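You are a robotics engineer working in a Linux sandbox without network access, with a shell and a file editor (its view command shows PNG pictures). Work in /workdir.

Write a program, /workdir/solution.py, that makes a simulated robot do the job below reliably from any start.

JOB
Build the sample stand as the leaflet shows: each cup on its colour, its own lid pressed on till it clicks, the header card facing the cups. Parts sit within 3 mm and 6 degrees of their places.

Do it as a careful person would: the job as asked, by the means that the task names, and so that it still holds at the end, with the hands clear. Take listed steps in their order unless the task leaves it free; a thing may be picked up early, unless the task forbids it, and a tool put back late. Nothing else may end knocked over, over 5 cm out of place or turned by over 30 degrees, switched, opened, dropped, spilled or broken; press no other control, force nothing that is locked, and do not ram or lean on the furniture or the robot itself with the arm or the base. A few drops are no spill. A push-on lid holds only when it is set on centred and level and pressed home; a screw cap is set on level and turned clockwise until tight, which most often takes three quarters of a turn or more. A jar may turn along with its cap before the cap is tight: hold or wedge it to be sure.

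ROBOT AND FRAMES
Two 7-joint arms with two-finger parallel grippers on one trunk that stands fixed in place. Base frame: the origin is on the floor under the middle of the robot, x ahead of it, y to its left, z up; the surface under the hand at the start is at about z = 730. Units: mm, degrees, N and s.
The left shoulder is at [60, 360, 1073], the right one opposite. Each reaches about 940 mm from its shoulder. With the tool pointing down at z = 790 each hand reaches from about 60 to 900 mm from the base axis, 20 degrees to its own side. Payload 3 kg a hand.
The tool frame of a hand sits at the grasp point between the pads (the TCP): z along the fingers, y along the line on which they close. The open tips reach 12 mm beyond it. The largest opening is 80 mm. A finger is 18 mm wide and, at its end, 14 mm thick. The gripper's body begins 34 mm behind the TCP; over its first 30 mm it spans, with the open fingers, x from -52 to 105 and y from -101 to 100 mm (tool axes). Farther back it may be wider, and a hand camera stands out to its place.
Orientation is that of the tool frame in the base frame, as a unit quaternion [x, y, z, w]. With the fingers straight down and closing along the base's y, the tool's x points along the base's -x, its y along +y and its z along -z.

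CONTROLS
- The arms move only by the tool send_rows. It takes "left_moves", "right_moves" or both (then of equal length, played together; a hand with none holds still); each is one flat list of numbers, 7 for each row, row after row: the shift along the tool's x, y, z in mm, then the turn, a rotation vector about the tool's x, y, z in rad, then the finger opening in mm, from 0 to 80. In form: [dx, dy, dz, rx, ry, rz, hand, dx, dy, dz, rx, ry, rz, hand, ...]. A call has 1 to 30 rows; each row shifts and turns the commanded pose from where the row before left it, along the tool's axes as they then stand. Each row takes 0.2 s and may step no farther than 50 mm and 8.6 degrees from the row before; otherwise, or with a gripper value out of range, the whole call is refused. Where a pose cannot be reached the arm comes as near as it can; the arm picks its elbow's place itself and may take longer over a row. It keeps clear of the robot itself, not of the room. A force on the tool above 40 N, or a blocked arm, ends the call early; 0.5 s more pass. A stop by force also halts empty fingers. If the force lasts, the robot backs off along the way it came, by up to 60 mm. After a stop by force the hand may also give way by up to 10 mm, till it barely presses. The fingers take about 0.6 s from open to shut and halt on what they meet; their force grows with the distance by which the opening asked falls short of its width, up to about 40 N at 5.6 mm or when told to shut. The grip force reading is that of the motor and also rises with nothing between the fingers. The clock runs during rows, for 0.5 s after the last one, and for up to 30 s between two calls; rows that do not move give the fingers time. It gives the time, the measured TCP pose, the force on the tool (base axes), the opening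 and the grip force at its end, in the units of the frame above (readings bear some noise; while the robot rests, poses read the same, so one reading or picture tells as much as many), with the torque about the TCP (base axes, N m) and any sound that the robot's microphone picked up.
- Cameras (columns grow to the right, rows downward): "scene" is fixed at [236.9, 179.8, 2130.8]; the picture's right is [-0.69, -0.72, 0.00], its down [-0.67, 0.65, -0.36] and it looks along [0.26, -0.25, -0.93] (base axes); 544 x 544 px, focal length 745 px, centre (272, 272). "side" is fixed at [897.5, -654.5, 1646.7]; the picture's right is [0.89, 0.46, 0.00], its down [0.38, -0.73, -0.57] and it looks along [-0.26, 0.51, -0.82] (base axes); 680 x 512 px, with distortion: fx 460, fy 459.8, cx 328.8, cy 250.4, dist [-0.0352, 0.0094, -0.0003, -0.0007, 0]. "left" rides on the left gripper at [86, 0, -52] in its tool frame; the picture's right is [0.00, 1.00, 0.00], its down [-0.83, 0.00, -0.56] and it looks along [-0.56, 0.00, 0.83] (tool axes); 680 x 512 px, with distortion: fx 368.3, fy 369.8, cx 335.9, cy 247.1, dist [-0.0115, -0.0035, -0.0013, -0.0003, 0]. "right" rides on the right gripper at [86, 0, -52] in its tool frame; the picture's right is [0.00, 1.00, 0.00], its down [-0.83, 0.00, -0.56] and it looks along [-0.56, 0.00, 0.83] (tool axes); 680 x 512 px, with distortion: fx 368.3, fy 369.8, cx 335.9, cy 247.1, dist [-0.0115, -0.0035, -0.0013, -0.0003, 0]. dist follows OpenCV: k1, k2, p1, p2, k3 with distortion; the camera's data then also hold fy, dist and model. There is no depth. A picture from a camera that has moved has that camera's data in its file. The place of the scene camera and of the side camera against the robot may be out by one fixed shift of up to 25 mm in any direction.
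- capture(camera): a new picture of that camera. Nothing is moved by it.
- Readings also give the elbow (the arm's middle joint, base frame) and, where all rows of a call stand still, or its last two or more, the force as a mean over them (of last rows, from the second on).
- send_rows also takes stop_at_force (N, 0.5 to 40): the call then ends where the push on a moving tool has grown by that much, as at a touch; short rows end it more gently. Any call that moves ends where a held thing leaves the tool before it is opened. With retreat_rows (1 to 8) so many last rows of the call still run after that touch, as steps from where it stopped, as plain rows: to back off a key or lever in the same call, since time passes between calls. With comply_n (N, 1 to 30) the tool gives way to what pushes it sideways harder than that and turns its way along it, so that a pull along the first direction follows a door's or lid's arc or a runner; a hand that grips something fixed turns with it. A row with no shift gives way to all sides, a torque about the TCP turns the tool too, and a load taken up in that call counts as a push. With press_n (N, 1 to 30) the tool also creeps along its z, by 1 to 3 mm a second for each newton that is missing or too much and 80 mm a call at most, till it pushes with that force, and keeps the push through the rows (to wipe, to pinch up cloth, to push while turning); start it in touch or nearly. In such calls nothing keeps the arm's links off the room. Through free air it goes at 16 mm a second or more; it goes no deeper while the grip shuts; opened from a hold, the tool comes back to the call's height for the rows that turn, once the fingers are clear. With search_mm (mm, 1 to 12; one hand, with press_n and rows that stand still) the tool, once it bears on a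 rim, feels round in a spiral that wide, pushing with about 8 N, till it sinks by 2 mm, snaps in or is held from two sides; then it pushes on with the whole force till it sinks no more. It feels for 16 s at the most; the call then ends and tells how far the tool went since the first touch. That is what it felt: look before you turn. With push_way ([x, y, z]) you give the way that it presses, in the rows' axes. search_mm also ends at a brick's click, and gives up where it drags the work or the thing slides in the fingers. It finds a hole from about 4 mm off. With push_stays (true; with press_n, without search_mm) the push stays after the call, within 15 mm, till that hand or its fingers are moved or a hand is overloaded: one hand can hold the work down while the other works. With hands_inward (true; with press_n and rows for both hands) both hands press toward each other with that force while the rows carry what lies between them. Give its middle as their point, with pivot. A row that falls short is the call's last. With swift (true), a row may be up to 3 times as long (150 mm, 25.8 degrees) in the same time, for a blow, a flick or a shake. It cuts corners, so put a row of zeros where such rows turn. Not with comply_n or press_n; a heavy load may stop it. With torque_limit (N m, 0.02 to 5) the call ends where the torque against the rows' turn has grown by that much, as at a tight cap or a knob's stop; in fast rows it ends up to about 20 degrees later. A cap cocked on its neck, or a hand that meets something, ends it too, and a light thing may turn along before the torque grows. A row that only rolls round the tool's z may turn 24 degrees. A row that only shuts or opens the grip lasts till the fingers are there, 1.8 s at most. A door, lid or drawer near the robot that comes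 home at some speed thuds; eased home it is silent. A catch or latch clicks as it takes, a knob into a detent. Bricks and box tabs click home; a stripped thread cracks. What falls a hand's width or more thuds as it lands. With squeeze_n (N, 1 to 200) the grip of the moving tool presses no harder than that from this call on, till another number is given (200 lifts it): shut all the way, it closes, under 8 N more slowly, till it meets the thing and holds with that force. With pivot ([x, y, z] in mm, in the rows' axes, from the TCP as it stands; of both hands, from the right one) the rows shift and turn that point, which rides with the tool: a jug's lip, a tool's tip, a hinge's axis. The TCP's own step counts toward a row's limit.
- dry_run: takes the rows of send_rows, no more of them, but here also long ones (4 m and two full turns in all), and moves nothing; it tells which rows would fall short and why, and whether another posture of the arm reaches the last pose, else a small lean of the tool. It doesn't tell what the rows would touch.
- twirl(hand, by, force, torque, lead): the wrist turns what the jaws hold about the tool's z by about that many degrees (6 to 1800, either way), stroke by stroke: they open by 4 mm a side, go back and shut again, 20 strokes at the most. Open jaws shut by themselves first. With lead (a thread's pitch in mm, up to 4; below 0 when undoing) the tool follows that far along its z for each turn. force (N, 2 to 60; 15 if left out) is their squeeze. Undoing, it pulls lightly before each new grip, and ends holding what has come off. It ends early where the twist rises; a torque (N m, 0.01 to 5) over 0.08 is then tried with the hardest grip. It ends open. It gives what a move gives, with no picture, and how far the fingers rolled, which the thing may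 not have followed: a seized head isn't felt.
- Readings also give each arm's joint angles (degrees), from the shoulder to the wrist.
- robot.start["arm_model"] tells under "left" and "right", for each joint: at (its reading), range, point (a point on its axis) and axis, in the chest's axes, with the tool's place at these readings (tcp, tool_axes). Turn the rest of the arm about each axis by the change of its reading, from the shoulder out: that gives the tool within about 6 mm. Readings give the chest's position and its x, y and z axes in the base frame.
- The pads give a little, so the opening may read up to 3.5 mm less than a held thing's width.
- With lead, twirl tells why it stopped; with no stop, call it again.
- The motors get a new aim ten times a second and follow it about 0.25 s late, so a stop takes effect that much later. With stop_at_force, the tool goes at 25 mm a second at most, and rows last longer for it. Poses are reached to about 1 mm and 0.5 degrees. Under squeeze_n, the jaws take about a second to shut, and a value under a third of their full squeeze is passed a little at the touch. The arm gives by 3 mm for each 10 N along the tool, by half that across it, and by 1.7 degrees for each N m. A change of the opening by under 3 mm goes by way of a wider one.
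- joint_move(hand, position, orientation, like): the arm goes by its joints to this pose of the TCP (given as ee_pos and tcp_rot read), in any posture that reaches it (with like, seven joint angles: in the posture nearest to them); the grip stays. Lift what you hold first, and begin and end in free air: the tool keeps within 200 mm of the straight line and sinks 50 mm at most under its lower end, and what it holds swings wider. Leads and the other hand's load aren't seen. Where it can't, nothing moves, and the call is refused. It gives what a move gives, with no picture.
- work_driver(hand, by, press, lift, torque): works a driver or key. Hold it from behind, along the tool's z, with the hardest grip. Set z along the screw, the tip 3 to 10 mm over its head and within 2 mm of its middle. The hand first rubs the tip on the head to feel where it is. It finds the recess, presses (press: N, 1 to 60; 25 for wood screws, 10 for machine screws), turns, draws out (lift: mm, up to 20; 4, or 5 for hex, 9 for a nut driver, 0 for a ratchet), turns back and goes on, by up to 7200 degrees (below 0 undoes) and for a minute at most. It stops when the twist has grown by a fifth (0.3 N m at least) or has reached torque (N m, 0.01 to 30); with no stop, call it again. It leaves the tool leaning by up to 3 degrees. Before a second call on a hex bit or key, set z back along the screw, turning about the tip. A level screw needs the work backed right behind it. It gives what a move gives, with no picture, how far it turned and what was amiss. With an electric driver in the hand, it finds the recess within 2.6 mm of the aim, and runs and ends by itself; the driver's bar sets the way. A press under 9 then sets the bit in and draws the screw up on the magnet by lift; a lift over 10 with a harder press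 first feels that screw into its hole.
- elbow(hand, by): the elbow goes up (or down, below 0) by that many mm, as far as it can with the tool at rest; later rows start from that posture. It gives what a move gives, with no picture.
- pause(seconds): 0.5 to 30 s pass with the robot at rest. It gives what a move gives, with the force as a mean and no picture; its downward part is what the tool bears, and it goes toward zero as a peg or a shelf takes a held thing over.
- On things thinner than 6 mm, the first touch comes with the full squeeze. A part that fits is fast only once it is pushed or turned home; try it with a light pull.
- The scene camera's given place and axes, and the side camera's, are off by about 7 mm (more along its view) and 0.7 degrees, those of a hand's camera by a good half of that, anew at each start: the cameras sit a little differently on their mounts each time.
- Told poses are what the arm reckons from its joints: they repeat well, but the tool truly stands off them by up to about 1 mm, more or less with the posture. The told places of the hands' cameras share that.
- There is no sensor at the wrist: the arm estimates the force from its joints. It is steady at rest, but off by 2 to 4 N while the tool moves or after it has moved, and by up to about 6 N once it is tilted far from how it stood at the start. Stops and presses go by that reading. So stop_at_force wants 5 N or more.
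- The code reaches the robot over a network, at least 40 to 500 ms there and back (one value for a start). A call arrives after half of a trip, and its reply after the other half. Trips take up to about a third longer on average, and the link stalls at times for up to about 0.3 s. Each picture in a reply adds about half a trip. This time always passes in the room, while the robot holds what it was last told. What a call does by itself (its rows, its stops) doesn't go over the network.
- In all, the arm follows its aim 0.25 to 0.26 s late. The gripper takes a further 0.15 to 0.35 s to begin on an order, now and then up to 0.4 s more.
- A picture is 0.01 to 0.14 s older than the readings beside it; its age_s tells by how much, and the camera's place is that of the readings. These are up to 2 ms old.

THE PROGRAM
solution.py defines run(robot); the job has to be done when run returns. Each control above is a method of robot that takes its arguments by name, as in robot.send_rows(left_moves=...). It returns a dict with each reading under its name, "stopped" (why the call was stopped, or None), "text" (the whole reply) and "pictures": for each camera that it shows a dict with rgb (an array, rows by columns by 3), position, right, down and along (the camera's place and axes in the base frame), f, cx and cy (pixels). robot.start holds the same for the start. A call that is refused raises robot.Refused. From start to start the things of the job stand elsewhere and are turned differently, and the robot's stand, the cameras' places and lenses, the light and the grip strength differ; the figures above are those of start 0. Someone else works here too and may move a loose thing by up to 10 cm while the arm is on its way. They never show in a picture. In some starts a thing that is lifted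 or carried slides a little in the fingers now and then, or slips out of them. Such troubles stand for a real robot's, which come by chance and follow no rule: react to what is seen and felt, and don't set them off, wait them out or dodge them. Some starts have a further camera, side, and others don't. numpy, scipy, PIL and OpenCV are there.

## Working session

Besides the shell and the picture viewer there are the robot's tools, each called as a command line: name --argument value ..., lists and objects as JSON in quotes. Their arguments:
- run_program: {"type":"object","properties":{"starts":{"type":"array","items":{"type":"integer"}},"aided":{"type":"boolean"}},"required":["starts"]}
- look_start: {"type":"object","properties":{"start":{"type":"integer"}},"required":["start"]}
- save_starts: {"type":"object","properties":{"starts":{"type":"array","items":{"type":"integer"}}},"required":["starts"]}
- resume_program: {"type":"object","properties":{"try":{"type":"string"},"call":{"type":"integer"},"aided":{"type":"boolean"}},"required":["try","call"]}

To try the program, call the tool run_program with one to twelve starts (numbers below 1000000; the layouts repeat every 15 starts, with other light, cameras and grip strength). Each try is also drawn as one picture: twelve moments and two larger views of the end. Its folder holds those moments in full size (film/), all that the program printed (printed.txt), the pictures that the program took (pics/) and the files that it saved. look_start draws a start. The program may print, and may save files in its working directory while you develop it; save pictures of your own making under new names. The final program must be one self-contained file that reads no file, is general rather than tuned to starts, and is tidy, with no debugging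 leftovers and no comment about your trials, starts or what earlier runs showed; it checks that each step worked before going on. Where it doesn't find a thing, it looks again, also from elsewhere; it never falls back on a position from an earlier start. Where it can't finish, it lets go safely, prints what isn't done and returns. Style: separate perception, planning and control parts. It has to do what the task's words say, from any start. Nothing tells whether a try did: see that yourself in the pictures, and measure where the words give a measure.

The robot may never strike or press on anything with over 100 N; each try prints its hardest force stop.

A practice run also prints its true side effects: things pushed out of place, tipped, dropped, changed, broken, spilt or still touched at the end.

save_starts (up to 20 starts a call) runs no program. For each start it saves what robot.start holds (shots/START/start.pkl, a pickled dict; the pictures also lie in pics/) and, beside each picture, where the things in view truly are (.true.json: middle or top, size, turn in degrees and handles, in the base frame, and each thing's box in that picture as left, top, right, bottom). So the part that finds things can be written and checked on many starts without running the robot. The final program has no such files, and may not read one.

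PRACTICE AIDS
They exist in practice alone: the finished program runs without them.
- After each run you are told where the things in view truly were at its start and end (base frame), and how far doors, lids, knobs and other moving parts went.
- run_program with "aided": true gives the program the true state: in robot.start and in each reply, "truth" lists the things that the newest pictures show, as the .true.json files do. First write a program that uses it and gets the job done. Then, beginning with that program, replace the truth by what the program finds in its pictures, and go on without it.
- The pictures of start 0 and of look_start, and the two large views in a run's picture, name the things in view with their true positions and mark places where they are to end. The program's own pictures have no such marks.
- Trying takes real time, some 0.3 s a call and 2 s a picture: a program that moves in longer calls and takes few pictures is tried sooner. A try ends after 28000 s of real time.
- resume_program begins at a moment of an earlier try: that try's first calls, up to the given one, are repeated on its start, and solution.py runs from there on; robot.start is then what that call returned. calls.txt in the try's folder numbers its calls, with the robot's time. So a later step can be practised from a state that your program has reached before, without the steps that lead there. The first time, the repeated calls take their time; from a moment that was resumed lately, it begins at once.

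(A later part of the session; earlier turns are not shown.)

run_program --starts '[15,16,17,18,19,21,22,24,25,12,13,5]'

```text
start 15: the program ran to its end; ended at 1037 s after 493 calls; force stops 1, the hardest at 40 N; side effects: none; picture: runs/030_start15/film.png
truly, at the start (base frame, mm): sample stand base middle [596.0, -132.0, 741.0], turned -89.0 degrees; holed shelf middle [711.0, -126.0, 734.0], turned -90.0 degrees; wooden upright middle [776.0, 225.0, 758.0], turned -89.0 degrees; dark cross peg middle [715.0, -371.0, 734.0], turned 46.0 degrees; wooden upright middle [775.0, -176.0, 758.0], turned 3.0 degrees; dark cross peg middle [820.0, -378.0, 734.0], turned 66.0 degrees; header card middle [932.0, -378.0, 793.0], turned -103.0 degrees; yellow sample cup middle [669.0, 212.0, 751.0], turned 154.0 degrees; green sample cup middle [393.0, -62.0, 753.0], turned 42.0 degrees; red sample cup middle [411.0, 181.0, 755.0], turned 42.0 degrees; blue sample cup middle [506.0, 122.0, 758.0], turned 125.0 degrees; black sample cup middle [651.0, 117.0, 762.0], turned -179.0 degrees; yellow cup lid middle [433.0, -273.0, 737.0], turned 142.0 degrees; green cup lid middle [637.0, -462.0, 737.0], turned -15.0 degrees; red cup lid middle [483.0, -136.0, 737.0], turned -143.0 degrees; blue cup lid middle [720.0, -505.0, 737.0], turned -113.0 degrees
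truly, at the end (base frame, mm): sample stand base middle [596.0, -132.0, 741.0], turned -89.0 degrees; holed shelf middle [589.0, -132.0, 772.0], turned -89.0 degrees; wooden upright middle [585.0, 44.0, 768.0], turned -89.0 degrees; dark cross peg middle [592.0, -308.0, 781.0], turned -89.0 degrees; wooden upright middle [592.0, -308.0, 768.0], turned 91.0 degrees; dark cross peg middle [584.0, 45.0, 781.0], turned -89.0 degrees; header card middle [629.0, -132.0, 797.0], turned -89.0 degrees; yellow sample cup middle [586.0, 0.0, 773.0], turned 125.0 degrees; green sample cup middle [587.0, -58.0, 775.0], turned -16.0 degrees; red sample cup middle [588.0, -121.0, 777.0], turned 58.0 degrees; blue sample cup middle [590.0, -188.0, 780.0], turned -53.0 degrees; black sample cup middle [591.0, -256.0, 784.0], turned 137.0 degrees; yellow cup lid middle [586.0, 0.0, 797.0], turned 160.0 degrees; green cup lid middle [587.0, -58.0, 802.0], turned -15.0 degrees; red cup lid middle [588.0, -121.0, 805.0], turned -96.0 degrees; blue cup lid middle [590.0, -188.0, 811.0], turned -82.0 degrees
[c109] Trouble: the fingers missed the peg.
[c265] Trouble: the blue cup is not where it was.
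[c493] The stand is built.

start 16: the program ran to its end; ended at 1347 s after 651 calls; force stops 0; side effects: none; picture: runs/030_start16/film.png
truly, at the start (base frame, mm): sample stand base middle [589.0, 65.0, 741.0], turned -90.0 degrees; holed shelf middle [686.0, 112.0, 734.0], turned -91.0 degrees; wooden upright middle [752.0, 366.0, 758.0], turned 84.0 degrees; dark cross peg middle [509.0, 130.0, 734.0], turned -22.0 degrees; wooden upright middle [761.0, 246.0, 758.0], turned -129.0 degrees; dark cross peg middle [699.0, -128.0, 734.0], turned -42.0 degrees; header card middle [777.0, -165.0, 793.0], turned -65.0 degrees; yellow sample cup middle [609.0, 385.0, 751.0], turned 52.0 degrees; green sample cup middle [469.0, 312.0, 753.0], turned -171.0 degrees; red sample cup middle [853.0, 389.0, 755.0], turned -37.0 degrees; blue sample cup middle [633.0, 499.0, 758.0], turned -6.0 degrees; black sample cup middle [354.0, 184.0, 762.0], turned -29.0 degrees; yellow cup lid middle [457.0, 40.0, 737.0], turned 128.0 degrees; green cup lid middle [885.0, -328.0, 737.0], turned 149.0 degrees; red cup lid middle [481.0, -199.0, 737.0], turned -158.0 degrees; blue cup lid middle [502.0, -338.0, 737.0], turned 143.0 degrees
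truly, at the end (base frame, mm): sample stand base middle [591.0, 66.0, 741.0], turned -89.0 degrees; holed shelf middle [585.0, 66.0, 772.0], turned -89.0 degrees; wooden upright middle [586.0, -110.0, 768.0], turned -89.0 degrees; dark cross peg middle [581.0, 241.0, 781.0], turned 91.0 degrees; wooden upright middle [583.0, 241.0, 768.0], turned -89.0 degrees; dark cross peg middle [588.0, -110.0, 781.0], turned -89.0 degrees; header card middle [625.0, 67.0, 797.0], turned -89.0 degrees; yellow sample cup middle [583.0, 197.0, 773.0], turned 50.0 degrees; green sample cup middle [585.0, 139.0, 775.0], turned 161.0 degrees; red sample cup middle [585.0, 77.0, 777.0], turned -112.0 degrees; blue sample cup middle [585.0, 10.0, 780.0], turned -77.0 degrees; black sample cup middle [586.0, -59.0, 784.0], turned -14.0 degrees; yellow cup lid middle [583.0, 197.0, 797.0], turned 84.0 degrees; green cup lid middle [585.0, 139.0, 802.0], turned 40.0 degrees; red cup lid middle [585.0, 77.0, 805.0], turned -143.0 degrees; blue cup lid middle [585.0, 10.0, 811.0], turned 129.0 degrees
[c127] Trouble: the stand is not where it was.
[c212] Trouble: the peg is not in the fingers as it was taken.
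[c419] Trouble: the right arm falls short of its goal.
[c479] Trouble: the green lid is not in the fingers as it was taken.
[c651] The stand is built.

start 17: the program ran to its end; ended at 1165 s after 512 calls; force stops 0; side effects: ss lid red is still touched; picture: runs/030_start17/film.png
truly, at the start (base frame, mm): sample stand base middle [589.0, 65.0, 741.0], turned -90.0 degrees; holed shelf middle [697.0, 74.0, 734.0], turned -93.0 degrees; wooden upright middle [469.0, 208.0, 758.0], turned 114.0 degrees; dark cross peg middle [419.0, 80.0, 734.0], turned -69.0 degrees; wooden upright middle [756.0, 309.0, 758.0], turned 41.0 degrees; dark cross peg middle [516.0, -223.0, 734.0], turned -82.0 degrees; header card middle [816.0, -211.0, 793.0], turned -101.0 degrees; yellow sample cup middle [370.0, 185.0, 751.0], turned -3.0 degrees; green sample cup middle [679.0, 475.0, 753.0], turned -168.0 degrees; red sample cup middle [477.0, 428.0, 755.0], turned -26.0 degrees; blue sample cup middle [659.0, 347.0, 758.0], turned -58.0 degrees; black sample cup middle [853.0, 412.0, 762.0], turned 28.0 degrees; yellow cup lid middle [757.0, -310.0, 737.0], turned -84.0 degrees; green cup lid middle [602.0, -290.0, 737.0], turned -21.0 degrees; red cup lid middle [671.0, -193.0, 737.0], turned 73.0 degrees; blue cup lid middle [363.0, -53.0, 737.0], turned 76.0 degrees
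truly, at the end (base frame, mm): sample stand base middle [580.0, 68.0, 741.0], turned -88.0 degrees; holed shelf middle [573.0, 67.0, 772.0], turned -88.0 degrees; wooden upright middle [579.0, -108.0, 768.0], turned -88.0 degrees; dark cross peg middle [566.0, 244.0, 781.0], turned 92.0 degrees; wooden upright middle [567.0, 244.0, 768.0], turned 92.0 degrees; dark cross peg middle [579.0, -108.0, 781.0], turned 92.0 degrees; header card middle [816.0, -211.0, 793.0], turned -101.0 degrees; yellow sample cup middle [569.0, 199.0, 773.0], turned 17.0 degrees; green sample cup middle [571.0, 141.0, 775.0], turned 18.0 degrees; red sample cup middle [573.0, 78.0, 777.0], turned 167.0 degrees; blue sample cup middle [575.0, 12.0, 780.0], turned -55.0 degrees; black sample cup middle [853.0, 412.0, 762.0], turned 28.0 degrees; yellow cup lid middle [569.0, 199.0, 797.0], turned 7.0 degrees; green cup lid middle [571.0, 141.0, 802.0], turned 102.0 degrees; red cup lid middle [719.0, -32.0, 752.0], turned 107.0 degrees; blue cup lid middle [363.0, -53.0, 737.0], turned 76.0 degrees
[c126] Trouble: the shelf does not go into its place.
[c171] Trouble: the stand is not where it was.
[c207] LOST black cup (pictures up to 71)
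[c419] Trouble: the right arm falls short of its goal.
[c502] Trouble: the right arm falls short of its goal.
[c504] Trouble: the right arm falls short of its goal.
[c506] Trouble: the right arm falls short of its goal.
[c508] Trouble: the right arm falls short of its goal.
[c510] Trouble: the right arm falls short of its goal.
[c512] Stopped: the right arm falls short of its goal.
[c512] Not in place: red lid, blue lid, card.

start 18: the program ran to its end; ended at 738 s after 409 calls; force stops 0; side effects: ss cup yellow is still touched; ss lid yellow is still touched; picture: runs/030_start18/film.png
truly, at the start (base frame, mm): sample stand base middle [452.0, -13.0, 741.0], turned 38.0 degrees; holed shelf middle [712.0, -85.0, 734.0], turned -90.0 degrees; wooden upright middle [572.0, 215.0, 758.0], turned 72.0 degrees; dark cross peg middle [650.0, -223.0, 734.0], turned -164.0 degrees; wooden upright middle [778.0, 227.0, 758.0], turned -130.0 degrees; dark cross peg middle [695.0, -331.0, 734.0], turned 6.0 degrees; header card middle [879.0, -357.0, 793.0], turned -120.0 degrees; yellow sample cup middle [866.0, 247.0, 751.0], turned 37.0 degrees; green sample cup middle [695.0, 166.0, 753.0], turned -137.0 degrees; red sample cup middle [788.0, 79.0, 755.0], turned -168.0 degrees; blue sample cup middle [661.0, 270.0, 758.0], turned 51.0 degrees; black sample cup middle [480.0, 229.0, 762.0], turned 129.0 degrees; yellow cup lid middle [454.0, -283.0, 737.0], turned 89.0 degrees; green cup lid middle [665.0, -462.0, 737.0], turned 79.0 degrees; red cup lid middle [512.0, -460.0, 737.0], turned 46.0 degrees; blue cup lid middle [767.0, -334.0, 737.0], turned -66.0 degrees
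truly, at the end (base frame, mm): 
[c238] Trouble: the black cup is not in the fingers as it was taken.
[c286] Trouble: the black cup is not where it was.
[c394] Trouble: the yellow cup is not where it was.
[c397] Trouble: the yellow lid is not in the fingers as it was taken.
[c400] Trouble: the yellow lid is not in the fingers as it was taken.
[c403] Trouble: the yellow lid is not in the fingers as it was taken.
[c406] Trouble: the yellow lid is not in the fingers as it was taken.
[c409] Stopped: the yellow lid is not in the fingers as it was taken.
[c409] Not in place: yellow lid, green lid, red lid, blue lid, black lid, card.

start 19: the program ran to its end; ended at 343 s after 172 calls; force stops 0; side effects: none; picture: runs/030_start19/film.png
truly, at the start (base frame, mm): sample stand base middle [554.0, -31.0, 741.0], turned -77.0 degrees; holed shelf middle [694.0, -24.0, 734.0], turned -89.0 degrees; wooden upright middle [775.0, 190.0, 758.0], turned 165.0 degrees; dark cross peg middle [924.0, -240.0, 734.0], turned -70.0 degrees; wooden upright middle [769.0, 56.0, 758.0], turned -55.0 degrees; dark cross peg middle [915.0, -295.0, 734.0], turned 114.0 degrees; header card middle [834.0, -326.0, 793.0], turned -99.0 degrees; yellow sample cup middle [659.0, 331.0, 751.0], turned -125.0 degrees; green sample cup middle [507.0, 230.0, 753.0], turned 137.0 degrees; red sample cup middle [773.0, 330.0, 755.0], turned -23.0 degrees; blue sample cup middle [657.0, 254.0, 758.0], turned -7.0 degrees; black sample cup middle [376.0, 185.0, 762.0], turned -126.0 degrees; yellow cup lid middle [519.0, -290.0, 737.0], turned -89.0 degrees; green cup lid middle [585.0, -410.0, 737.0], turned -19.0 degrees; red cup lid middle [618.0, -302.0, 737.0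], turned 36.0 degrees; blue cup lid middle [790.0, -86.0, 737.0], turned -1.0 degrees
truly, at the end (base frame, mm): sample stand base middle [548.0, -30.0, 741.0], turned -77.0 degrees; holed shelf middle [540.0, -31.0, 772.0], turned -77.0 degrees; wooden upright middle [501.0, 140.0, 768.0], turned 103.0 degrees; dark cross peg middle [380.0, -287.0, 734.0], turned -45.0 degrees; wooden upright middle [580.0, -203.0, 768.0], turned 103.0 degrees; dark cross peg middle [915.0, -295.0, 734.0], turned 114.0 degrees; header card middle [744.0, -441.0, 793.0], turned -22.0 degrees; yellow sample cup middle [659.0, 331.0, 751.0], turned -125.0 degrees; green sample cup middle [507.0, 230.0, 753.0], turned 137.0 degrees; red sample cup middle [773.0, 330.0, 755.0], turned -23.0 degrees; blue sample cup middle [657.0, 254.0, 758.0], turned -7.0 degrees; black sample cup middle [376.0, 185.0, 762.0], turned -126.0 degrees; yellow cup lid middle [519.0, -290.0, 737.0], turned -89.0 degrees; green cup lid middle [585.0, -410.0, 737.0], turned -19.0 degrees; red cup lid middle [618.0, -302.0, 737.0], turned 36.0 degrees; blue cup lid middle [790.0, -86.0, 737.0], turned -1.0 degrees
[c55] LOST peg (pictures up to 24)
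[c157] Trouble: the right arm falls short of its goal.
[c160] Trouble: the right arm falls short of its goal.
[c163] Trouble: the right arm falls short of its goal.
[c166] Trouble: the right arm falls short of its goal.
[c169] Trouble: the right arm falls short of its goal.
[c172] Stopped: the right arm falls short of its goal.
[c172] Not in place: peg, yellow cup, green cup, red cup, blue cup, black cup, yellow lid, green

start 21: the program ran to its end; ended at 919 s after 526 calls; force stops 0; side effects: ss lid red is still touched; ss cup red is still touched; picture: runs/030_start21/film.png
truly, at the start (base frame, mm): sample stand base middle [586.0, -40.0, 741.0], turned -91.0 degrees; holed shelf middle [712.0, -35.0, 734.0], turned -90.0 degrees; wooden upright middle [703.0, 219.0, 758.0], turned -178.0 degrees; dark cross peg middle [928.0, -304.0, 734.0], turned -31.0 degrees; wooden upright middle [776.0, 47.0, 758.0], turned 177.0 degrees; dark cross peg middle [681.0, -385.0, 734.0], turned 124.0 degrees; header card middle [829.0, -329.0, 793.0], turned -81.0 degrees; yellow sample cup middle [796.0, 199.0, 751.0], turned 168.0 degrees; green sample cup middle [643.0, 223.0, 753.0], turned 88.0 degrees; red sample cup middle [664.0, 333.0, 755.0], turned -150.0 degrees; blue sample cup middle [424.0, 168.0, 758.0], turned 15.0 degrees; black sample cup middle [549.0, 277.0, 762.0], turned 77.0 degrees; yellow cup lid middle [455.0, 0.0, 737.0], turned -48.0 degrees; green cup lid middle [633.0, -306.0, 737.0], turned -91.0 degrees; red cup lid middle [789.0, -39.0, 737.0], turned -168.0 degrees; blue cup lid middle [533.0, -310.0, 737.0], turned -109.0 degrees
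truly, at the end (base frame, mm): sample stand base middle [564.0, -29.0, 741.0], turned -89.0 degrees; holed shelf middle [554.0, -28.0, 775.0], turned -89.0 degrees; wooden upright middle [557.0, -205.0, 770.0], turned 91.0 degrees; dark cross peg middle [549.0, 147.0, 784.0], turned -89.0 degrees; wooden upright middle [552.0, 147.0, 770.0], turned 91.0 degrees; dark cross peg middle [554.0, -204.0, 784.0], turned -89.0 degrees; header card middle [729.0, -411.0, 793.0], turned -22.0 degrees; yellow sample cup middle [551.0, 104.0, 773.0], turned 128.0 degrees; green sample cup middle [402.0, -498.0, 753.0], turned 16.0 degrees; red sample cup middle [406.0, -7.0, 778.0], turned 96.0 degrees; blue sample cup middle [554.0, -83.0, 780.0], turned -16.0 degrees; black sample cup middle [555.0, -152.0, 785.0], turned 57.0 degrees; yellow cup lid middle [551.0, 104.0, 797.0], turned -87.0 degrees; green cup lid middle [402.0, -506.0, 784.0], turned 168.0 degrees; red cup lid middle [391.0, 2.0, 757.0], turned -15.0 degrees; blue cup lid middle [533.0, -310.0, 737.0], turned -109.0 degrees
[c261] Trouble: the blue cup is not in the fingers as it was taken.
[c422] Trouble: the stand is not where it was.
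[c488] LOST green lid (pictures up to 143)
[c511] Trouble: the red cup is not where it was.
[c514] Trouble: the red lid is not in the fingers as it was taken.
[c517] Trouble: the red lid is not in the fingers as it was taken.
[c520] Trouble: the red lid is not in the fingers as it was taken.
[c523] Trouble: the red lid is not in the fingers as it was taken.
[c526] Stopped: the red lid is not in the fingers as it was taken.
[c526] Not in place: red lid, blue lid, black lid, card.

start 22: the program ran to its end; ended at 1507 s after 776 calls; force stops 0; side effects: none; picture: runs/030_start22/film.png
truly, at the start (base frame, mm): sample stand base middle [493.0, 10.0, 741.0], turned 94.0 degrees; holed shelf middle [712.0, 65.0, 734.0], turned -90.0 degrees; wooden upright middle [785.0, 123.0, 758.0], turned -97.0 degrees; dark cross peg middle [912.0, -151.0, 734.0], turned 39.0 degrees; wooden upright middle [681.0, 302.0, 758.0], turned 116.0 degrees; dark cross peg middle [659.0, -83.0, 734.0], turned -2.0 degrees; header card middle [833.0, -168.0, 793.0], turned -80.0 degrees; yellow sample cup middle [789.0, 297.0, 751.0], turned -36.0 degrees; green sample cup middle [474.0, 335.0, 753.0], turned 88.0 degrees; red sample cup middle [777.0, 394.0, 755.0], turned 33.0 degrees; blue sample cup middle [394.0, 431.0, 758.0], turned -97.0 degrees; black sample cup middle [628.0, 380.0, 762.0], turned 109.0 degrees; yellow cup lid middle [432.0, -366.0, 737.0], turned -44.0 degrees; green cup lid middle [372.0, -133.0, 737.0], turned 19.0 degrees; red cup lid middle [720.0, -194.0, 737.0], turned -85.0 degrees; blue cup lid middle [607.0, 139.0, 737.0], turned -66.0 degrees
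truly, at the end (base frame, mm): sample stand base middle [495.0, 4.0, 741.0], turned 94.0 degrees; holed shelf middle [502.0, 6.0, 772.0], turned 94.0 degrees; wooden upright middle [514.0, -171.0, 768.0], turned -86.0 degrees; dark cross peg middle [490.0, 181.0, 781.0], turned 93.0 degrees; wooden upright middle [490.0, 181.0, 768.0], turned 94.0 degrees; dark cross peg middle [512.0, -170.0, 781.0], turned 94.0 degrees; header card middle [461.0, 3.0, 797.0], turned 94.0 degrees; yellow sample cup middle [511.0, -126.0, 773.0], turned 130.0 degrees; green sample cup middle [507.0, -68.0, 775.0], turned 47.0 degrees; red sample cup middle [503.0, -5.0, 777.0], turned 7.0 degrees; blue sample cup middle [499.0, 61.0, 780.0], turned -155.0 degrees; black sample cup middle [494.0, 130.0, 784.0], turned 52.0 degrees; yellow cup lid middle [511.0, -126.0, 797.0], turned -9.0 degrees; green cup lid middle [507.0, -68.0, 802.0], turned 68.0 degrees; red cup lid middle [503.0, -5.0, 805.0], turned -52.0 degrees; blue cup lid middle [499.0, 61.0, 811.0], turned -35.0 degrees
[c243] Trouble: the yellow cup does not go into its place.
[c407] Trouble: the black cup is not in the fingers as it was taken.
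[c474] LOST black cup (pictures up to 147)
[c601] Trouble: the stand is not where it was.
[c694] Trouble: the card does not go into its place.
[c776] The stand is built.

start 24: the program ran to its end; ended at 704 s after 333 calls; force stops 0; side effects: ss key1 is still touched; picture: runs/030_start24/film.png
truly, at the start (base frame, mm): sample stand base middle [613.0, 61.0, 741.0], turned -92.0 degrees; holed shelf middle [712.0, 65.0, 734.0], turned -90.0 degrees; wooden upright middle [780.0, 113.0, 758.0], turned -146.0 degrees; dark cross peg middle [726.0, -176.0, 734.0], turned -179.0 degrees; wooden upright middle [507.0, 161.0, 758.0], turned 85.0 degrees; dark cross peg middle [501.0, -48.0, 734.0], turned -118.0 degrees; header card middle [842.0, -241.0, 793.0], turned -88.0 degrees; yellow sample cup middle [803.0, 435.0, 751.0], turned -156.0 degrees; green sample cup middle [500.0, 275.0, 753.0], turned 36.0 degrees; red sample cup middle [787.0, 329.0, 755.0], turned -24.0 degrees; blue sample cup middle [599.0, 397.0, 758.0], turned -74.0 degrees; black sample cup middle [695.0, 333.0, 762.0], turned 125.0 degrees; yellow cup lid middle [474.0, -139.0, 737.0], turned 72.0 degrees; green cup lid middle [489.0, -277.0, 737.0], turned -99.0 degrees; red cup lid middle [633.0, -204.0, 737.0], turned 83.0 degrees; blue cup lid middle [737.0, -266.0, 737.0], turned 53.0 degrees
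truly, at the end (base frame, mm): sample stand base middle [625.0, 59.0, 741.0], turned -88.0 degrees; holed shelf middle [620.0, 58.0, 776.0], turned -88.0 degrees; wooden upright middle [627.0, -117.0, 771.0], turned 92.0 degrees; dark cross peg middle [726.0, -176.0, 734.0], turned -179.0 degrees; wooden upright middle [613.0, 235.0, 768.0], turned 92.0 degrees; dark cross peg middle [381.0, -70.0, 760.0], turned -1.0 degrees; header card middle [842.0, -241.0, 793.0], turned -88.0 degrees; yellow sample cup middle [803.0, 435.0, 751.0], turned -156.0 degrees; green sample cup middle [500.0, 275.0, 753.0], turned 36.0 degrees; red sample cup middle [787.0, 329.0, 755.0], turned -24.0 degrees; blue sample cup middle [599.0, 397.0, 758.0], turned -74.0 degrees; black sample cup middle [695.0, 333.0, 762.0], turned 125.0 degrees; yellow cup lid middle [474.0, -139.0, 737.0], turned 72.0 degrees; green cup lid middle [489.0, -277.0, 737.0], turned -99.0 degrees; red cup lid middle [633.0, -204.0, 737.0], turned 83.0 degrees; blue cup lid middle [737.0, -266.0, 737.0], turned 53.0 degrees
[c126] Trouble: the stand is not where it was.
[c198] LOST yellow lid (pictures up to 64)
[c198] LOST red lid (pictures up to 64)
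[c209] Trouble: the stand is not where it was.
[c269] Trouble: the stand is not where it was.
[c327] Trouble: the peg is not in the fingers as it was taken.
[c330] Trouble: the peg is not in the fingers as it was taken.
[c333] Stopped: the peg is not in the fingers as it was taken.
[c333] Not in place: peg, peg, yellow cup, green cup, red cup, blue cup, black cup, green lid, bl

start 25: the program ran to its end; ended at 1203 s after 557 calls; force stops 2, the hardest at 42 N; side effects: none; picture: runs/030_start25/film.png
truly, at the start (base frame, mm): sample stand base middle [503.0, 31.0, 741.0], turned 99.0 degrees; holed shelf middle [661.0, 22.0, 734.0], turned -90.0 degrees; wooden upright middle [671.0, 348.0, 758.0], turned -161.0 degrees; dark cross peg middle [765.0, 143.0, 734.0], turned -83.0 degrees; wooden upright middle [770.0, -107.0, 758.0], turned 2.0 degrees; dark cross peg middle [571.0, -206.0, 734.0], turned -105.0 degrees; header card middle [868.0, -230.0, 793.0], turned -88.0 degrees; yellow sample cup middle [708.0, 429.0, 751.0], turned 56.0 degrees; green sample cup middle [593.0, 421.0, 753.0], turned -105.0 degrees; red sample cup middle [763.0, 296.0, 755.0], turned -167.0 degrees; blue sample cup middle [845.0, 445.0, 758.0], turned -100.0 degrees; black sample cup middle [596.0, 306.0, 762.0], turned -6.0 degrees; yellow cup lid middle [399.0, -222.0, 737.0], turned -90.0 degrees; green cup lid middle [586.0, -305.0, 737.0], turned 70.0 degrees; red cup lid middle [757.0, -280.0, 737.0], turned 106.0 degrees; blue cup lid middle [770.0, -197.0, 737.0], turned 89.0 degrees
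truly, at the end (base frame, mm): sample stand base middle [443.0, 18.0, 741.0], turned 89.0 degrees; holed shelf middle [446.0, 18.0, 778.0], turned 89.0 degrees; wooden upright middle [450.0, 194.0, 773.0], turned 89.0 degrees; dark cross peg middle [379.0, 197.0, 746.0], turned -92.0 degrees; wooden upright middle [444.0, -158.0, 773.0], turned 89.0 degrees; dark cross peg middle [369.0, -157.0, 745.0], turned -97.0 degrees; header card middle [868.0, -230.0, 793.0], turned -88.0 degrees; yellow sample cup middle [443.0, -114.0, 775.0], turned 10.0 degrees; green sample cup middle [444.0, -55.0, 779.0], turned -125.0 degrees; red sample cup middle [445.0, 8.0, 781.0], turned -169.0 degrees; blue sample cup middle [445.0, 74.0, 783.0], turned 158.0 degrees; black sample cup middle [446.0, 143.0, 787.0], turned -78.0 degrees; yellow cup lid middle [440.0, -114.0, 798.0], turned -104.0 degrees; green cup lid middle [437.0, -56.0, 804.0], turned -129.0 degrees; red cup lid middle [431.0, -2.0, 808.0], turned -69.0 degrees; blue cup lid middle [770.0, -197.0, 737.0], turned 89.0 degrees
[c323] Trouble: the stand is not where it was.
[c326] Trouble: the right arm was stopped in row 9 (right hand): the force on the tool passed its
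[c328] Trouble: the right arm was stopped in row 5 (right hand): the force on the tool passed its
[c394] LOST red lid (pictures up to 117)
[c394] Trouble: no hand can take the blue lid to its place.
[c434] Trouble: no hand can take the blue lid to its place.
[c474] Trouble: no hand can take the blue lid to its place.
[c514] Trouble: no hand can take the blue lid to its place.
[c554] Trouble: no hand can take the blue lid to its place.
[c557] Not in place: blue lid, black lid, card.

start 12: the program ran to its end; ended at 469 s after 283 calls; force stops 5, the hardest at 54 N; side effects: ss lid yellow is still touched; picture: runs/030_start12/film.png
truly, at the start (base frame, mm): sample stand base middle [493.0, -10.0, 741.0], turned 70.0 degrees; holed shelf middle [696.0, -43.0, 734.0], turned -92.0 degrees; wooden upright middle [794.0, 109.0, 758.0], turned 166.0 degrees; dark cross peg middle [784.0, 38.0, 734.0], turned -110.0 degrees; wooden upright middle [669.0, 244.0, 758.0], turned 21.0 degrees; dark cross peg middle [775.0, -195.0, 734.0], turned -27.0 degrees; header card middle [912.0, -245.0, 793.0], turned -69.0 degrees; yellow sample cup middle [369.0, 329.0, 751.0], turned -116.0 degrees; green sample cup middle [561.0, 257.0, 753.0], turned 56.0 degrees; red sample cup middle [815.0, 344.0, 755.0], turned -175.0 degrees; blue sample cup middle [558.0, 353.0, 758.0], turned -4.0 degrees; black sample cup middle [645.0, 404.0, 762.0], turned 171.0 degrees; yellow cup lid middle [456.0, -288.0, 737.0], turned -83.0 degrees; green cup lid middle [678.0, -384.0, 737.0], turned 131.0 degrees; red cup lid middle [683.0, -299.0, 737.0], turned 98.0 degrees; blue cup lid middle [796.0, -313.0, 737.0], turned -114.0 degrees
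truly, at the end (base frame, mm): sample stand base middle [531.0, -14.0, 741.0], turned 80.0 degrees; holed shelf middle [543.0, -15.0, 776.0], turned 80.0 degrees; wooden upright middle [573.0, 158.0, 771.0], turned 80.0 degrees; dark cross peg middle [577.0, 157.0, 785.0], turned -101.0 degrees; wooden upright middle [510.0, -189.0, 772.0], turned 80.0 degrees; dark cross peg middle [515.0, -189.0, 785.0], turned -100.0 degrees; header card middle [912.0, -245.0, 793.0], turned -69.0 degrees; yellow sample cup middle [524.0, -145.0, 795.0], turned -134.0 degrees; green sample cup middle [531.0, -88.0, 776.0], turned 100.0 degrees; red sample cup middle [542.0, -26.0, 778.0], turned -170.0 degrees; blue sample cup middle [554.0, 39.0, 782.0], turned -87.0 degrees; black sample cup middle [566.0, 108.0, 786.0], turned 119.0 degrees; yellow cup lid middle [525.0, -147.0, 818.0], turned -62.0 degrees; green cup lid middle [678.0, -384.0, 737.0], turned 131.0 degrees; red cup lid middle [683.0, -299.0, 737.0], turned 98.0 degrees; blue cup lid middle [796.0, -313.0, 737.0], turned -114.0 degrees
[c273] Trouble: the yellow cup is not where it was.
[c275] Trouble: the right arm was stopped in row 7 (right hand): the force on the tool passed its
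[c277] Trouble: the right arm was stopped in row 2 (right hand): the force on the tool passed its
[c279] Trouble: the right arm was stopped in row 2 (right hand): the force on the tool passed its
[c281] Trouble: the right arm was stopped in row 2 (right hand): the force on the tool passed its
[c283] Stopped: the right arm was stopped in row 2 (right hand): the force on the tool passed its
[c283] Not in place: yellow lid, green lid, red lid, blue lid, black lid, card.

start 13: the program ran to its end; ended at 541 s after 350 calls; force stops 5, the hardest at 57 N; side effects: ss lid red is still touched; ss lid blue is still touched; picture: runs/030_start13/film.png
truly, at the start (base frame, mm): sample stand base middle [598.0, -102.0, 741.0], turned -85.0 degrees; holed shelf middle [712.0, -85.0, 734.0], turned -90.0 degrees; wooden upright middle [633.0, 283.0, 758.0], turned -149.0 degrees; dark cross peg middle [752.0, -319.0, 734.0], turned -46.0 degrees; wooden upright middle [799.0, -39.0, 758.0], turned -47.0 degrees; dark cross peg middle [789.0, -254.0, 734.0], turned 127.0 degrees; header card middle [877.0, -358.0, 793.0], turned -87.0 degrees; yellow sample cup middle [561.0, 238.0, 751.0], turned -127.0 degrees; green sample cup middle [451.0, -64.0, 753.0], turned 86.0 degrees; red sample cup middle [719.0, 290.0, 755.0], turned -108.0 degrees; blue sample cup middle [437.0, 162.0, 758.0], turned 128.0 degrees; black sample cup middle [695.0, 180.0, 762.0], turned 161.0 degrees; yellow cup lid middle [368.0, -167.0, 737.0], turned 56.0 degrees; green cup lid middle [739.0, -402.0, 737.0], turned 13.0 degrees; red cup lid middle [646.0, -390.0, 737.0], turned 62.0 degrees; blue cup lid middle [399.0, -288.0, 737.0], turned 150.0 degrees
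truly, at the end (base frame, mm): sample stand base middle [564.0, -113.0, 741.0], turned -94.0 degrees; holed shelf middle [558.0, -111.0, 772.0], turned -94.0 degrees; wooden upright middle [570.0, 64.0, 767.0], turned -94.0 degrees; dark cross peg middle [539.0, -287.0, 781.0], turned -94.0 degrees; wooden upright middle [544.0, -288.0, 767.0], turned -94.0 degrees; dark cross peg middle [565.0, 64.0, 781.0], turned 86.0 degrees; header card middle [877.0, -358.0, 793.0], turned -87.0 degrees; yellow sample cup middle [566.0, 21.0, 773.0], turned -163.0 degrees; green sample cup middle [562.0, -37.0, 775.0], turned 48.0 degrees; red sample cup middle [558.0, -100.0, 777.0], turned -123.0 degrees; blue sample cup middle [548.0, -173.0, 805.0], turned 65.0 degrees; black sample cup middle [548.0, -235.0, 784.0], turned 125.0 degrees; yellow cup lid middle [566.0, 21.0, 797.0], turned 37.0 degrees; green cup lid middle [562.0, -37.0, 802.0], turned 34.0 degrees; red cup lid middle [558.0, -100.0, 805.0], turned -14.0 degrees; blue cup lid middle [520.0, -160.0, 805.0], turned 65.0 degrees
[c339] Trouble: the stand is not where it was.
[c342] Trouble: the right arm was stopped in row 10 (right hand): the force on the tool passed it
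[c344] Trouble: the right arm was stopped in row 3 (right hand): the force on the tool passed its
[c346] Trouble: the right arm was stopped in row 3 (right hand): the force on the tool passed its
[c348] Trouble: the right arm was stopped in row 3 (right hand): the force on the tool passed its
[c350] Stopped: the right arm was stopped in row 2 (right hand): the force on the tool passed its
[c350] Not in place: blue lid, black lid, card.

start 5: the program ran to its end; ended at 1188 s after 677 calls; force stops 1, the hardest at 40 N; side effects: none; picture: runs/030_start5/film.png
truly, at the start (base frame, mm): sample stand base middle [603.0, 19.0, 741.0], turned -91.0 degrees; holed shelf middle [705.0, 13.0, 734.0], turned -89.0 degrees; wooden upright middle [775.0, 345.0, 758.0], turned 107.0 degrees; dark cross peg middle [794.0, -192.0, 734.0], turned 18.0 degrees; wooden upright middle [787.0, 21.0, 758.0], turned 45.0 degrees; dark cross peg middle [654.0, -387.0, 734.0], turned 118.0 degrees; header card middle [875.0, -288.0, 793.0], turned -85.0 degrees; yellow sample cup middle [585.0, 323.0, 751.0], turned -81.0 degrees; green sample cup middle [480.0, 307.0, 753.0], turned -15.0 degrees; red sample cup middle [856.0, 362.0, 755.0], turned -179.0 degrees; blue sample cup middle [666.0, 352.0, 758.0], turned 110.0 degrees; black sample cup middle [504.0, 162.0, 762.0], turned -11.0 degrees; yellow cup lid middle [493.0, -217.0, 737.0], turned -29.0 degrees; green cup lid middle [466.0, -320.0, 737.0], turned -105.0 degrees; red cup lid middle [651.0, -228.0, 737.0], turned 86.0 degrees; blue cup lid middle [748.0, -305.0, 737.0], turned -146.0 degrees
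truly, at the end (base frame, mm): sample stand base middle [603.0, 19.0, 741.0], turned -91.0 degrees; holed shelf middle [596.0, 19.0, 772.0], turned -91.0 degrees; wooden upright middle [593.0, -156.0, 768.0], turned 89.0 degrees; dark cross peg middle [595.0, -156.0, 781.0], turned 89.0 degrees; wooden upright middle [599.0, 195.0, 768.0], turned -91.0 degrees; dark cross peg middle [599.0, 196.0, 781.0], turned -91.0 degrees; header card middle [637.0, 19.0, 797.0], turned -91.0 degrees; yellow sample cup middle [598.0, 151.0, 773.0], turned -76.0 degrees; green sample cup middle [598.0, 93.0, 775.0], turned -9.0 degrees; red sample cup middle [597.0, 30.0, 777.0], turned 104.0 degrees; blue sample cup middle [596.0, -36.0, 780.0], turned 108.0 degrees; black sample cup middle [595.0, -105.0, 784.0], turned -28.0 degrees; yellow cup lid middle [598.0, 151.0, 797.0], turned 1.0 degrees; green cup lid middle [598.0, 93.0, 802.0], turned -18.0 degrees; red cup lid middle [597.0, 30.0, 805.0], turned 115.0 degrees; blue cup lid middle [596.0, -36.0, 811.0], turned -117.0 degrees
[c232] Trouble: the green cup is not where it was.
[c361] Trouble: the black cup is not in the fingers as it was taken.
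[c463] Trouble: the green lid is not in the fingers as it was taken.
[c587] Trouble: the fingers missed the black lid.
[c677] The stand is built.
```

```bash
cd /workdir; cat > dev/ctx.sh <<'EOF'
#!/bin/bash
# ctx.sh RUN CALL_FROM CALL_TO : log lines in a range of calls
awk -v a=$2 -v b=$3 '{c=substr($1,3)+0} c>=a && c<=b' /workdir/runs/$1/log.txt | grep -v "  find \|STATE\|    width" | sed -e 's/ [0-9]*s\] */] /' -e 's/send_rows //' -e 's/; the commanded pose is now the measured one//' -e 's/  */ /g' | cut -c1-${4:-150}
EOF
chmod +x dev/ctx.sh; echo 18; dev/ctx.sh 030_start18 381 394; echo 12; dev/ctx.sh 030_start12 260 273; echo 13; dev/ctx.sh 030_start13 328 339; echo 25; dev/ctx.sh 030_start25 312 323;  echo 21; dev/ctx.sh 030_start21 410 422
```

```text
18
[c381 p126] shut 43.4 19.9
[c383 p127] hand yellow lid agree 0.90/135 moved [ 0.16 -0.09 -0.33 0.17 0.05 -0. ]
[c383 p127] lifted yellow lid 43.4 20.3
[c385 p128] hand yellow lid agree 0.84/135 moved [-0.06 0.04 0.06 0.01 0.1 0. ]
[c385 p128] see stand agree 0.73/615 moved [1.28 0.71 0.31 0. 0.01 0.04]
[c385 p128] see yellow cup agree 0.79/92 moved [-0.18 0.03 -0. -0. 0. -0. ]
[c388 p128] settle [ 0.19 -0.17 0.42 0.27 -0.19 0.44]
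[c389 p128] {'stop_at_force': 5} stopped in row 6 (right hand): touch
[c389 p128] feel short 3.1 F [ 0.1 -0.2 1.4]
[c390 p128] {'press_n': 14} heard: snap
[c390 p128] press 14 None [353.8 -99.6 800. ] F [-2.1 -3. 15.1] w 43.4
[c391 p129] hand yellow lid agree 0.74/134 moved [-0.52 -0.12 -0.76 0.05 2.43 -0. ]
[c391 p129] see stand agree 0.65/453 moved [ 0.08 -0.38 -0.15 -0. -0.01 -0.11]
[c391 p129] misfit yellow lid 2.96 [ 0.53 0.18 -2.04 -0.28 2.16 -0.21]
[c394 p130] hand yellow lid agree 0.66/134 moved [-0.21 0.05 -0.03 -0.07 -0.82 0. ]
[c394 p130] see stand agree 0.63/666 moved [-0.14 0.27 0.3 -0. -0. 0.07]
[c394 p130] see yellow cup agree 0.16/100 moved [-3.21 0.91 0.09 -0. -0. 0. ]
[c394 p130] Trouble: the yellow cup is not where it was.
12
[c260 p75] feel short 0.18 F [0. 0.9 1.6]
[c261 p75] shut 43.4 22.5
[c263 p76] hand yellow lid agree 0.87/134 moved [ 0.08 -0.1 -0.22 -0.02 -0.28 -0. ]
[c263 p76] lifted yellow lid 43.4 22.1
[c265 p77] hand yellow lid agree 0.78/137 moved [ 0.1 -0.02 -0.07 -0.01 0.07 -0. ]
[c265 p77] see stand agree 0.68/654 moved [-0.33 -0.61 -0.59 0.01 -0.01 0.24]
[c265 p77] see yellow cup agree 0.88/94 moved [-0.16 0.04 0. 0. 0. 0. ]
[c267 p77] settle [-0.15 0.09 0.34 -0.29 0.13 0.12]
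[c268 p77] {'stop_at_force': 5} stopped in row 6 (right hand): touch
[c268 p77] feel short 3.6 F [-1. 1.6 -0.8]
[c269 p77] {'press_n': 14} heard: snap
[c269 p77] press 14 None [ 454.5 -135.1 799.9] F [-4.4 -0.6 14.3] w 43.4
[c270 p78] hand yellow lid agree 0.66/134 moved [-0.51 0.11 -0.39 -0.06 2.62 0. ]
[c270 p78] see stand agree 0.49/489 moved [ 0.12 0.03 -0.04 0.01 -0.01 0.05]
[c270 p78] misfit yellow lid 3.42 [ 0.58 -0.34 -2.29 0.15 2.63 -0.09]
[c273 p79] hand yellow lid agree 0.76/132 moved [ 0.77 -0.14 -1.4 0.23 -3.03 -0.01]
[c273 p79] see stand agree 0.54/643 moved [ 0.03 0.09 -0.17 0.01 0.01 0.03]
[c273 p79] see yellow cup agree 0.25/100 moved [ 2.56 -0.13 -0.03 -0. 0. -0. ]
[c273 p79] Trouble: the yellow cup is not where it was.
13
[c328 p92] feel short 0.51 F [-0.5 -2.4 2.3]
[c329 p92] shut 55.9 17.1
[c331 p93] hand blue lid agree 0.90/141 moved [-0.08 -0.19 -0.01 -0.08 -0. 0. ]
[c331 p93] lifted blue lid 55.9 17.5
[c333 p94] hand blue lid agree 0.75/141 moved [-0.01 0.04 0.07 -0.08 -0.06 -0. ]
[c333 p94] see stand agree 0.45/544 moved [-0.01 -0.22 0.07 -0. 0. -0.21]
[c333 p94] see blue cup agree 0.41/99 moved [ 0.44 0.92 -0. -0. -0. 0.01]
[c335 p94] settle [ 0.2 0.19 -0.23 0.11 0.07 -0.04]
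[c336 p94] {'stop_at_force': 5} stopped in row 5 (right hand): touch
[c336 p94] feel short 6.8 F [-0.8 -1.4 2.9]
[c337 p94] press 14 None [ 595.7 -155.1 816.8] F [-2.2 -1.5 12.6] w 55.9
[c338 p94] {'press_n': 22} heard: snap
[c338 p94] press 22 None [ 596.1 -157. 813.9] F [-6.6 -7.1 22.9] w 55.9
[c339 p95] hand blue lid agree 0.74/137 moved [ 0.15 -0.08 -2.42 0.08 -0.2 0. ]
[c339 p95] see stand agree 0.36/423 moved [ 0.12 -0.17 0.25 -0. 0. -0.02]
[c339 p95] Trouble: the stand is not where it was.
25
[c312 p85] feel short 0.42 F [ 0. -1.6 0.8]
[c313 p85] shut 52.5 20.5
[c315 p86] hand red lid agree 0.90/135 moved [ 0.2 -0.15 -0.38 0.07 -0.16 0. ]
[c315 p86] lifted red lid 52.5 19.8
[c317 p87] hand red lid agree 0.73/135 moved [ 0.05 -0.02 -0.04 -0.11 -0.03 -0. ]
[c319 p88] hand red lid agree 0.78/135 moved [-0.02 -0.06 0.04 0.1 0.01 -0. ]
[c319 p88] see stand agree 0.52/538 moved [ 0.75 -0.47 -0.1 0. 0.01 -0.1 ]
[c319 p88] see red cup agree 0.84/88 moved [ 1. -0.2 -0.01 0. 0. -0. ]
[c320 p88] settle [ 0.03 -0.18 -0.07 0.12 0.12 -0.38]
[c321 p88] {'stop_at_force': 5} stopped in row 5 (right hand): touch
[c321 p88] feel short 3.9 F [ 1. -0.7 -0.1]
[c322 p88] {'press_n': 14} heard: snap
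[c322 p88] press 14 None [511.9 22.6 808.6] F [ 0.5 -1.3 6.7] w 52.5
[c323 p89] hand red lid agree 0.89/133 moved [ 0.08 -0.01 -1.46 0.05 -0.3 0. ]
[c323 p89] see stand agree 0.32/368 moved [ 0.18 -0.04 -0.11 0. -0. -0.05]
[c323 p89] Trouble: the stand is not where it was.
21
[c410 p113] hand green lid agree 0.93/137 moved [-0.32 0.11 1.47 0.33 1.02 0. ]
[c412 p114] hand green lid agree 0.89/138 moved [-0.01 0.02 0.01 0. -0. -0. ]
[c412 p114] see stand agree 0.66/555 moved [ 0.87 -0.73 0.06 -0.01 0. 0.08]
[c412 p114] see green cup agree 0.72/96 moved [-0.43 -0.49 0. 0. 0. -0.01]
[c417 p114] settle [-0.05 0.28 -0.01 0.21 -0.02 -0.07]
[c418 p114] {'stop_at_force': 5} stopped in row 5 (right hand): touch
[c418 p114] feel short 4.8 F [-0.7 -0.1 1.7]
[c419 p114] press 14 None [579.8 29.9 808.1] F [-1.6 -0.2 12.3] w 47.9
[c420 p114] press 22 None [580.3 30.6 798.7] F [-0.6 1.3 11.8] w 48.0
[c421 p114] press 30 None [580.5 31.3 792. ] F [-1.4 3.9 14.3] w 44.8
[c422 p115] hand green lid agree 0.45/31 moved [ 0.01 -0.02 -0.07 0.01 0.19 0. ]
[c422 p115] see stand agree 0.22/418 moved [ 0.79 -0.49 0.02 -0. 0. 0.02]
[c422 p115] Trouble: the stand is not where it was.
```

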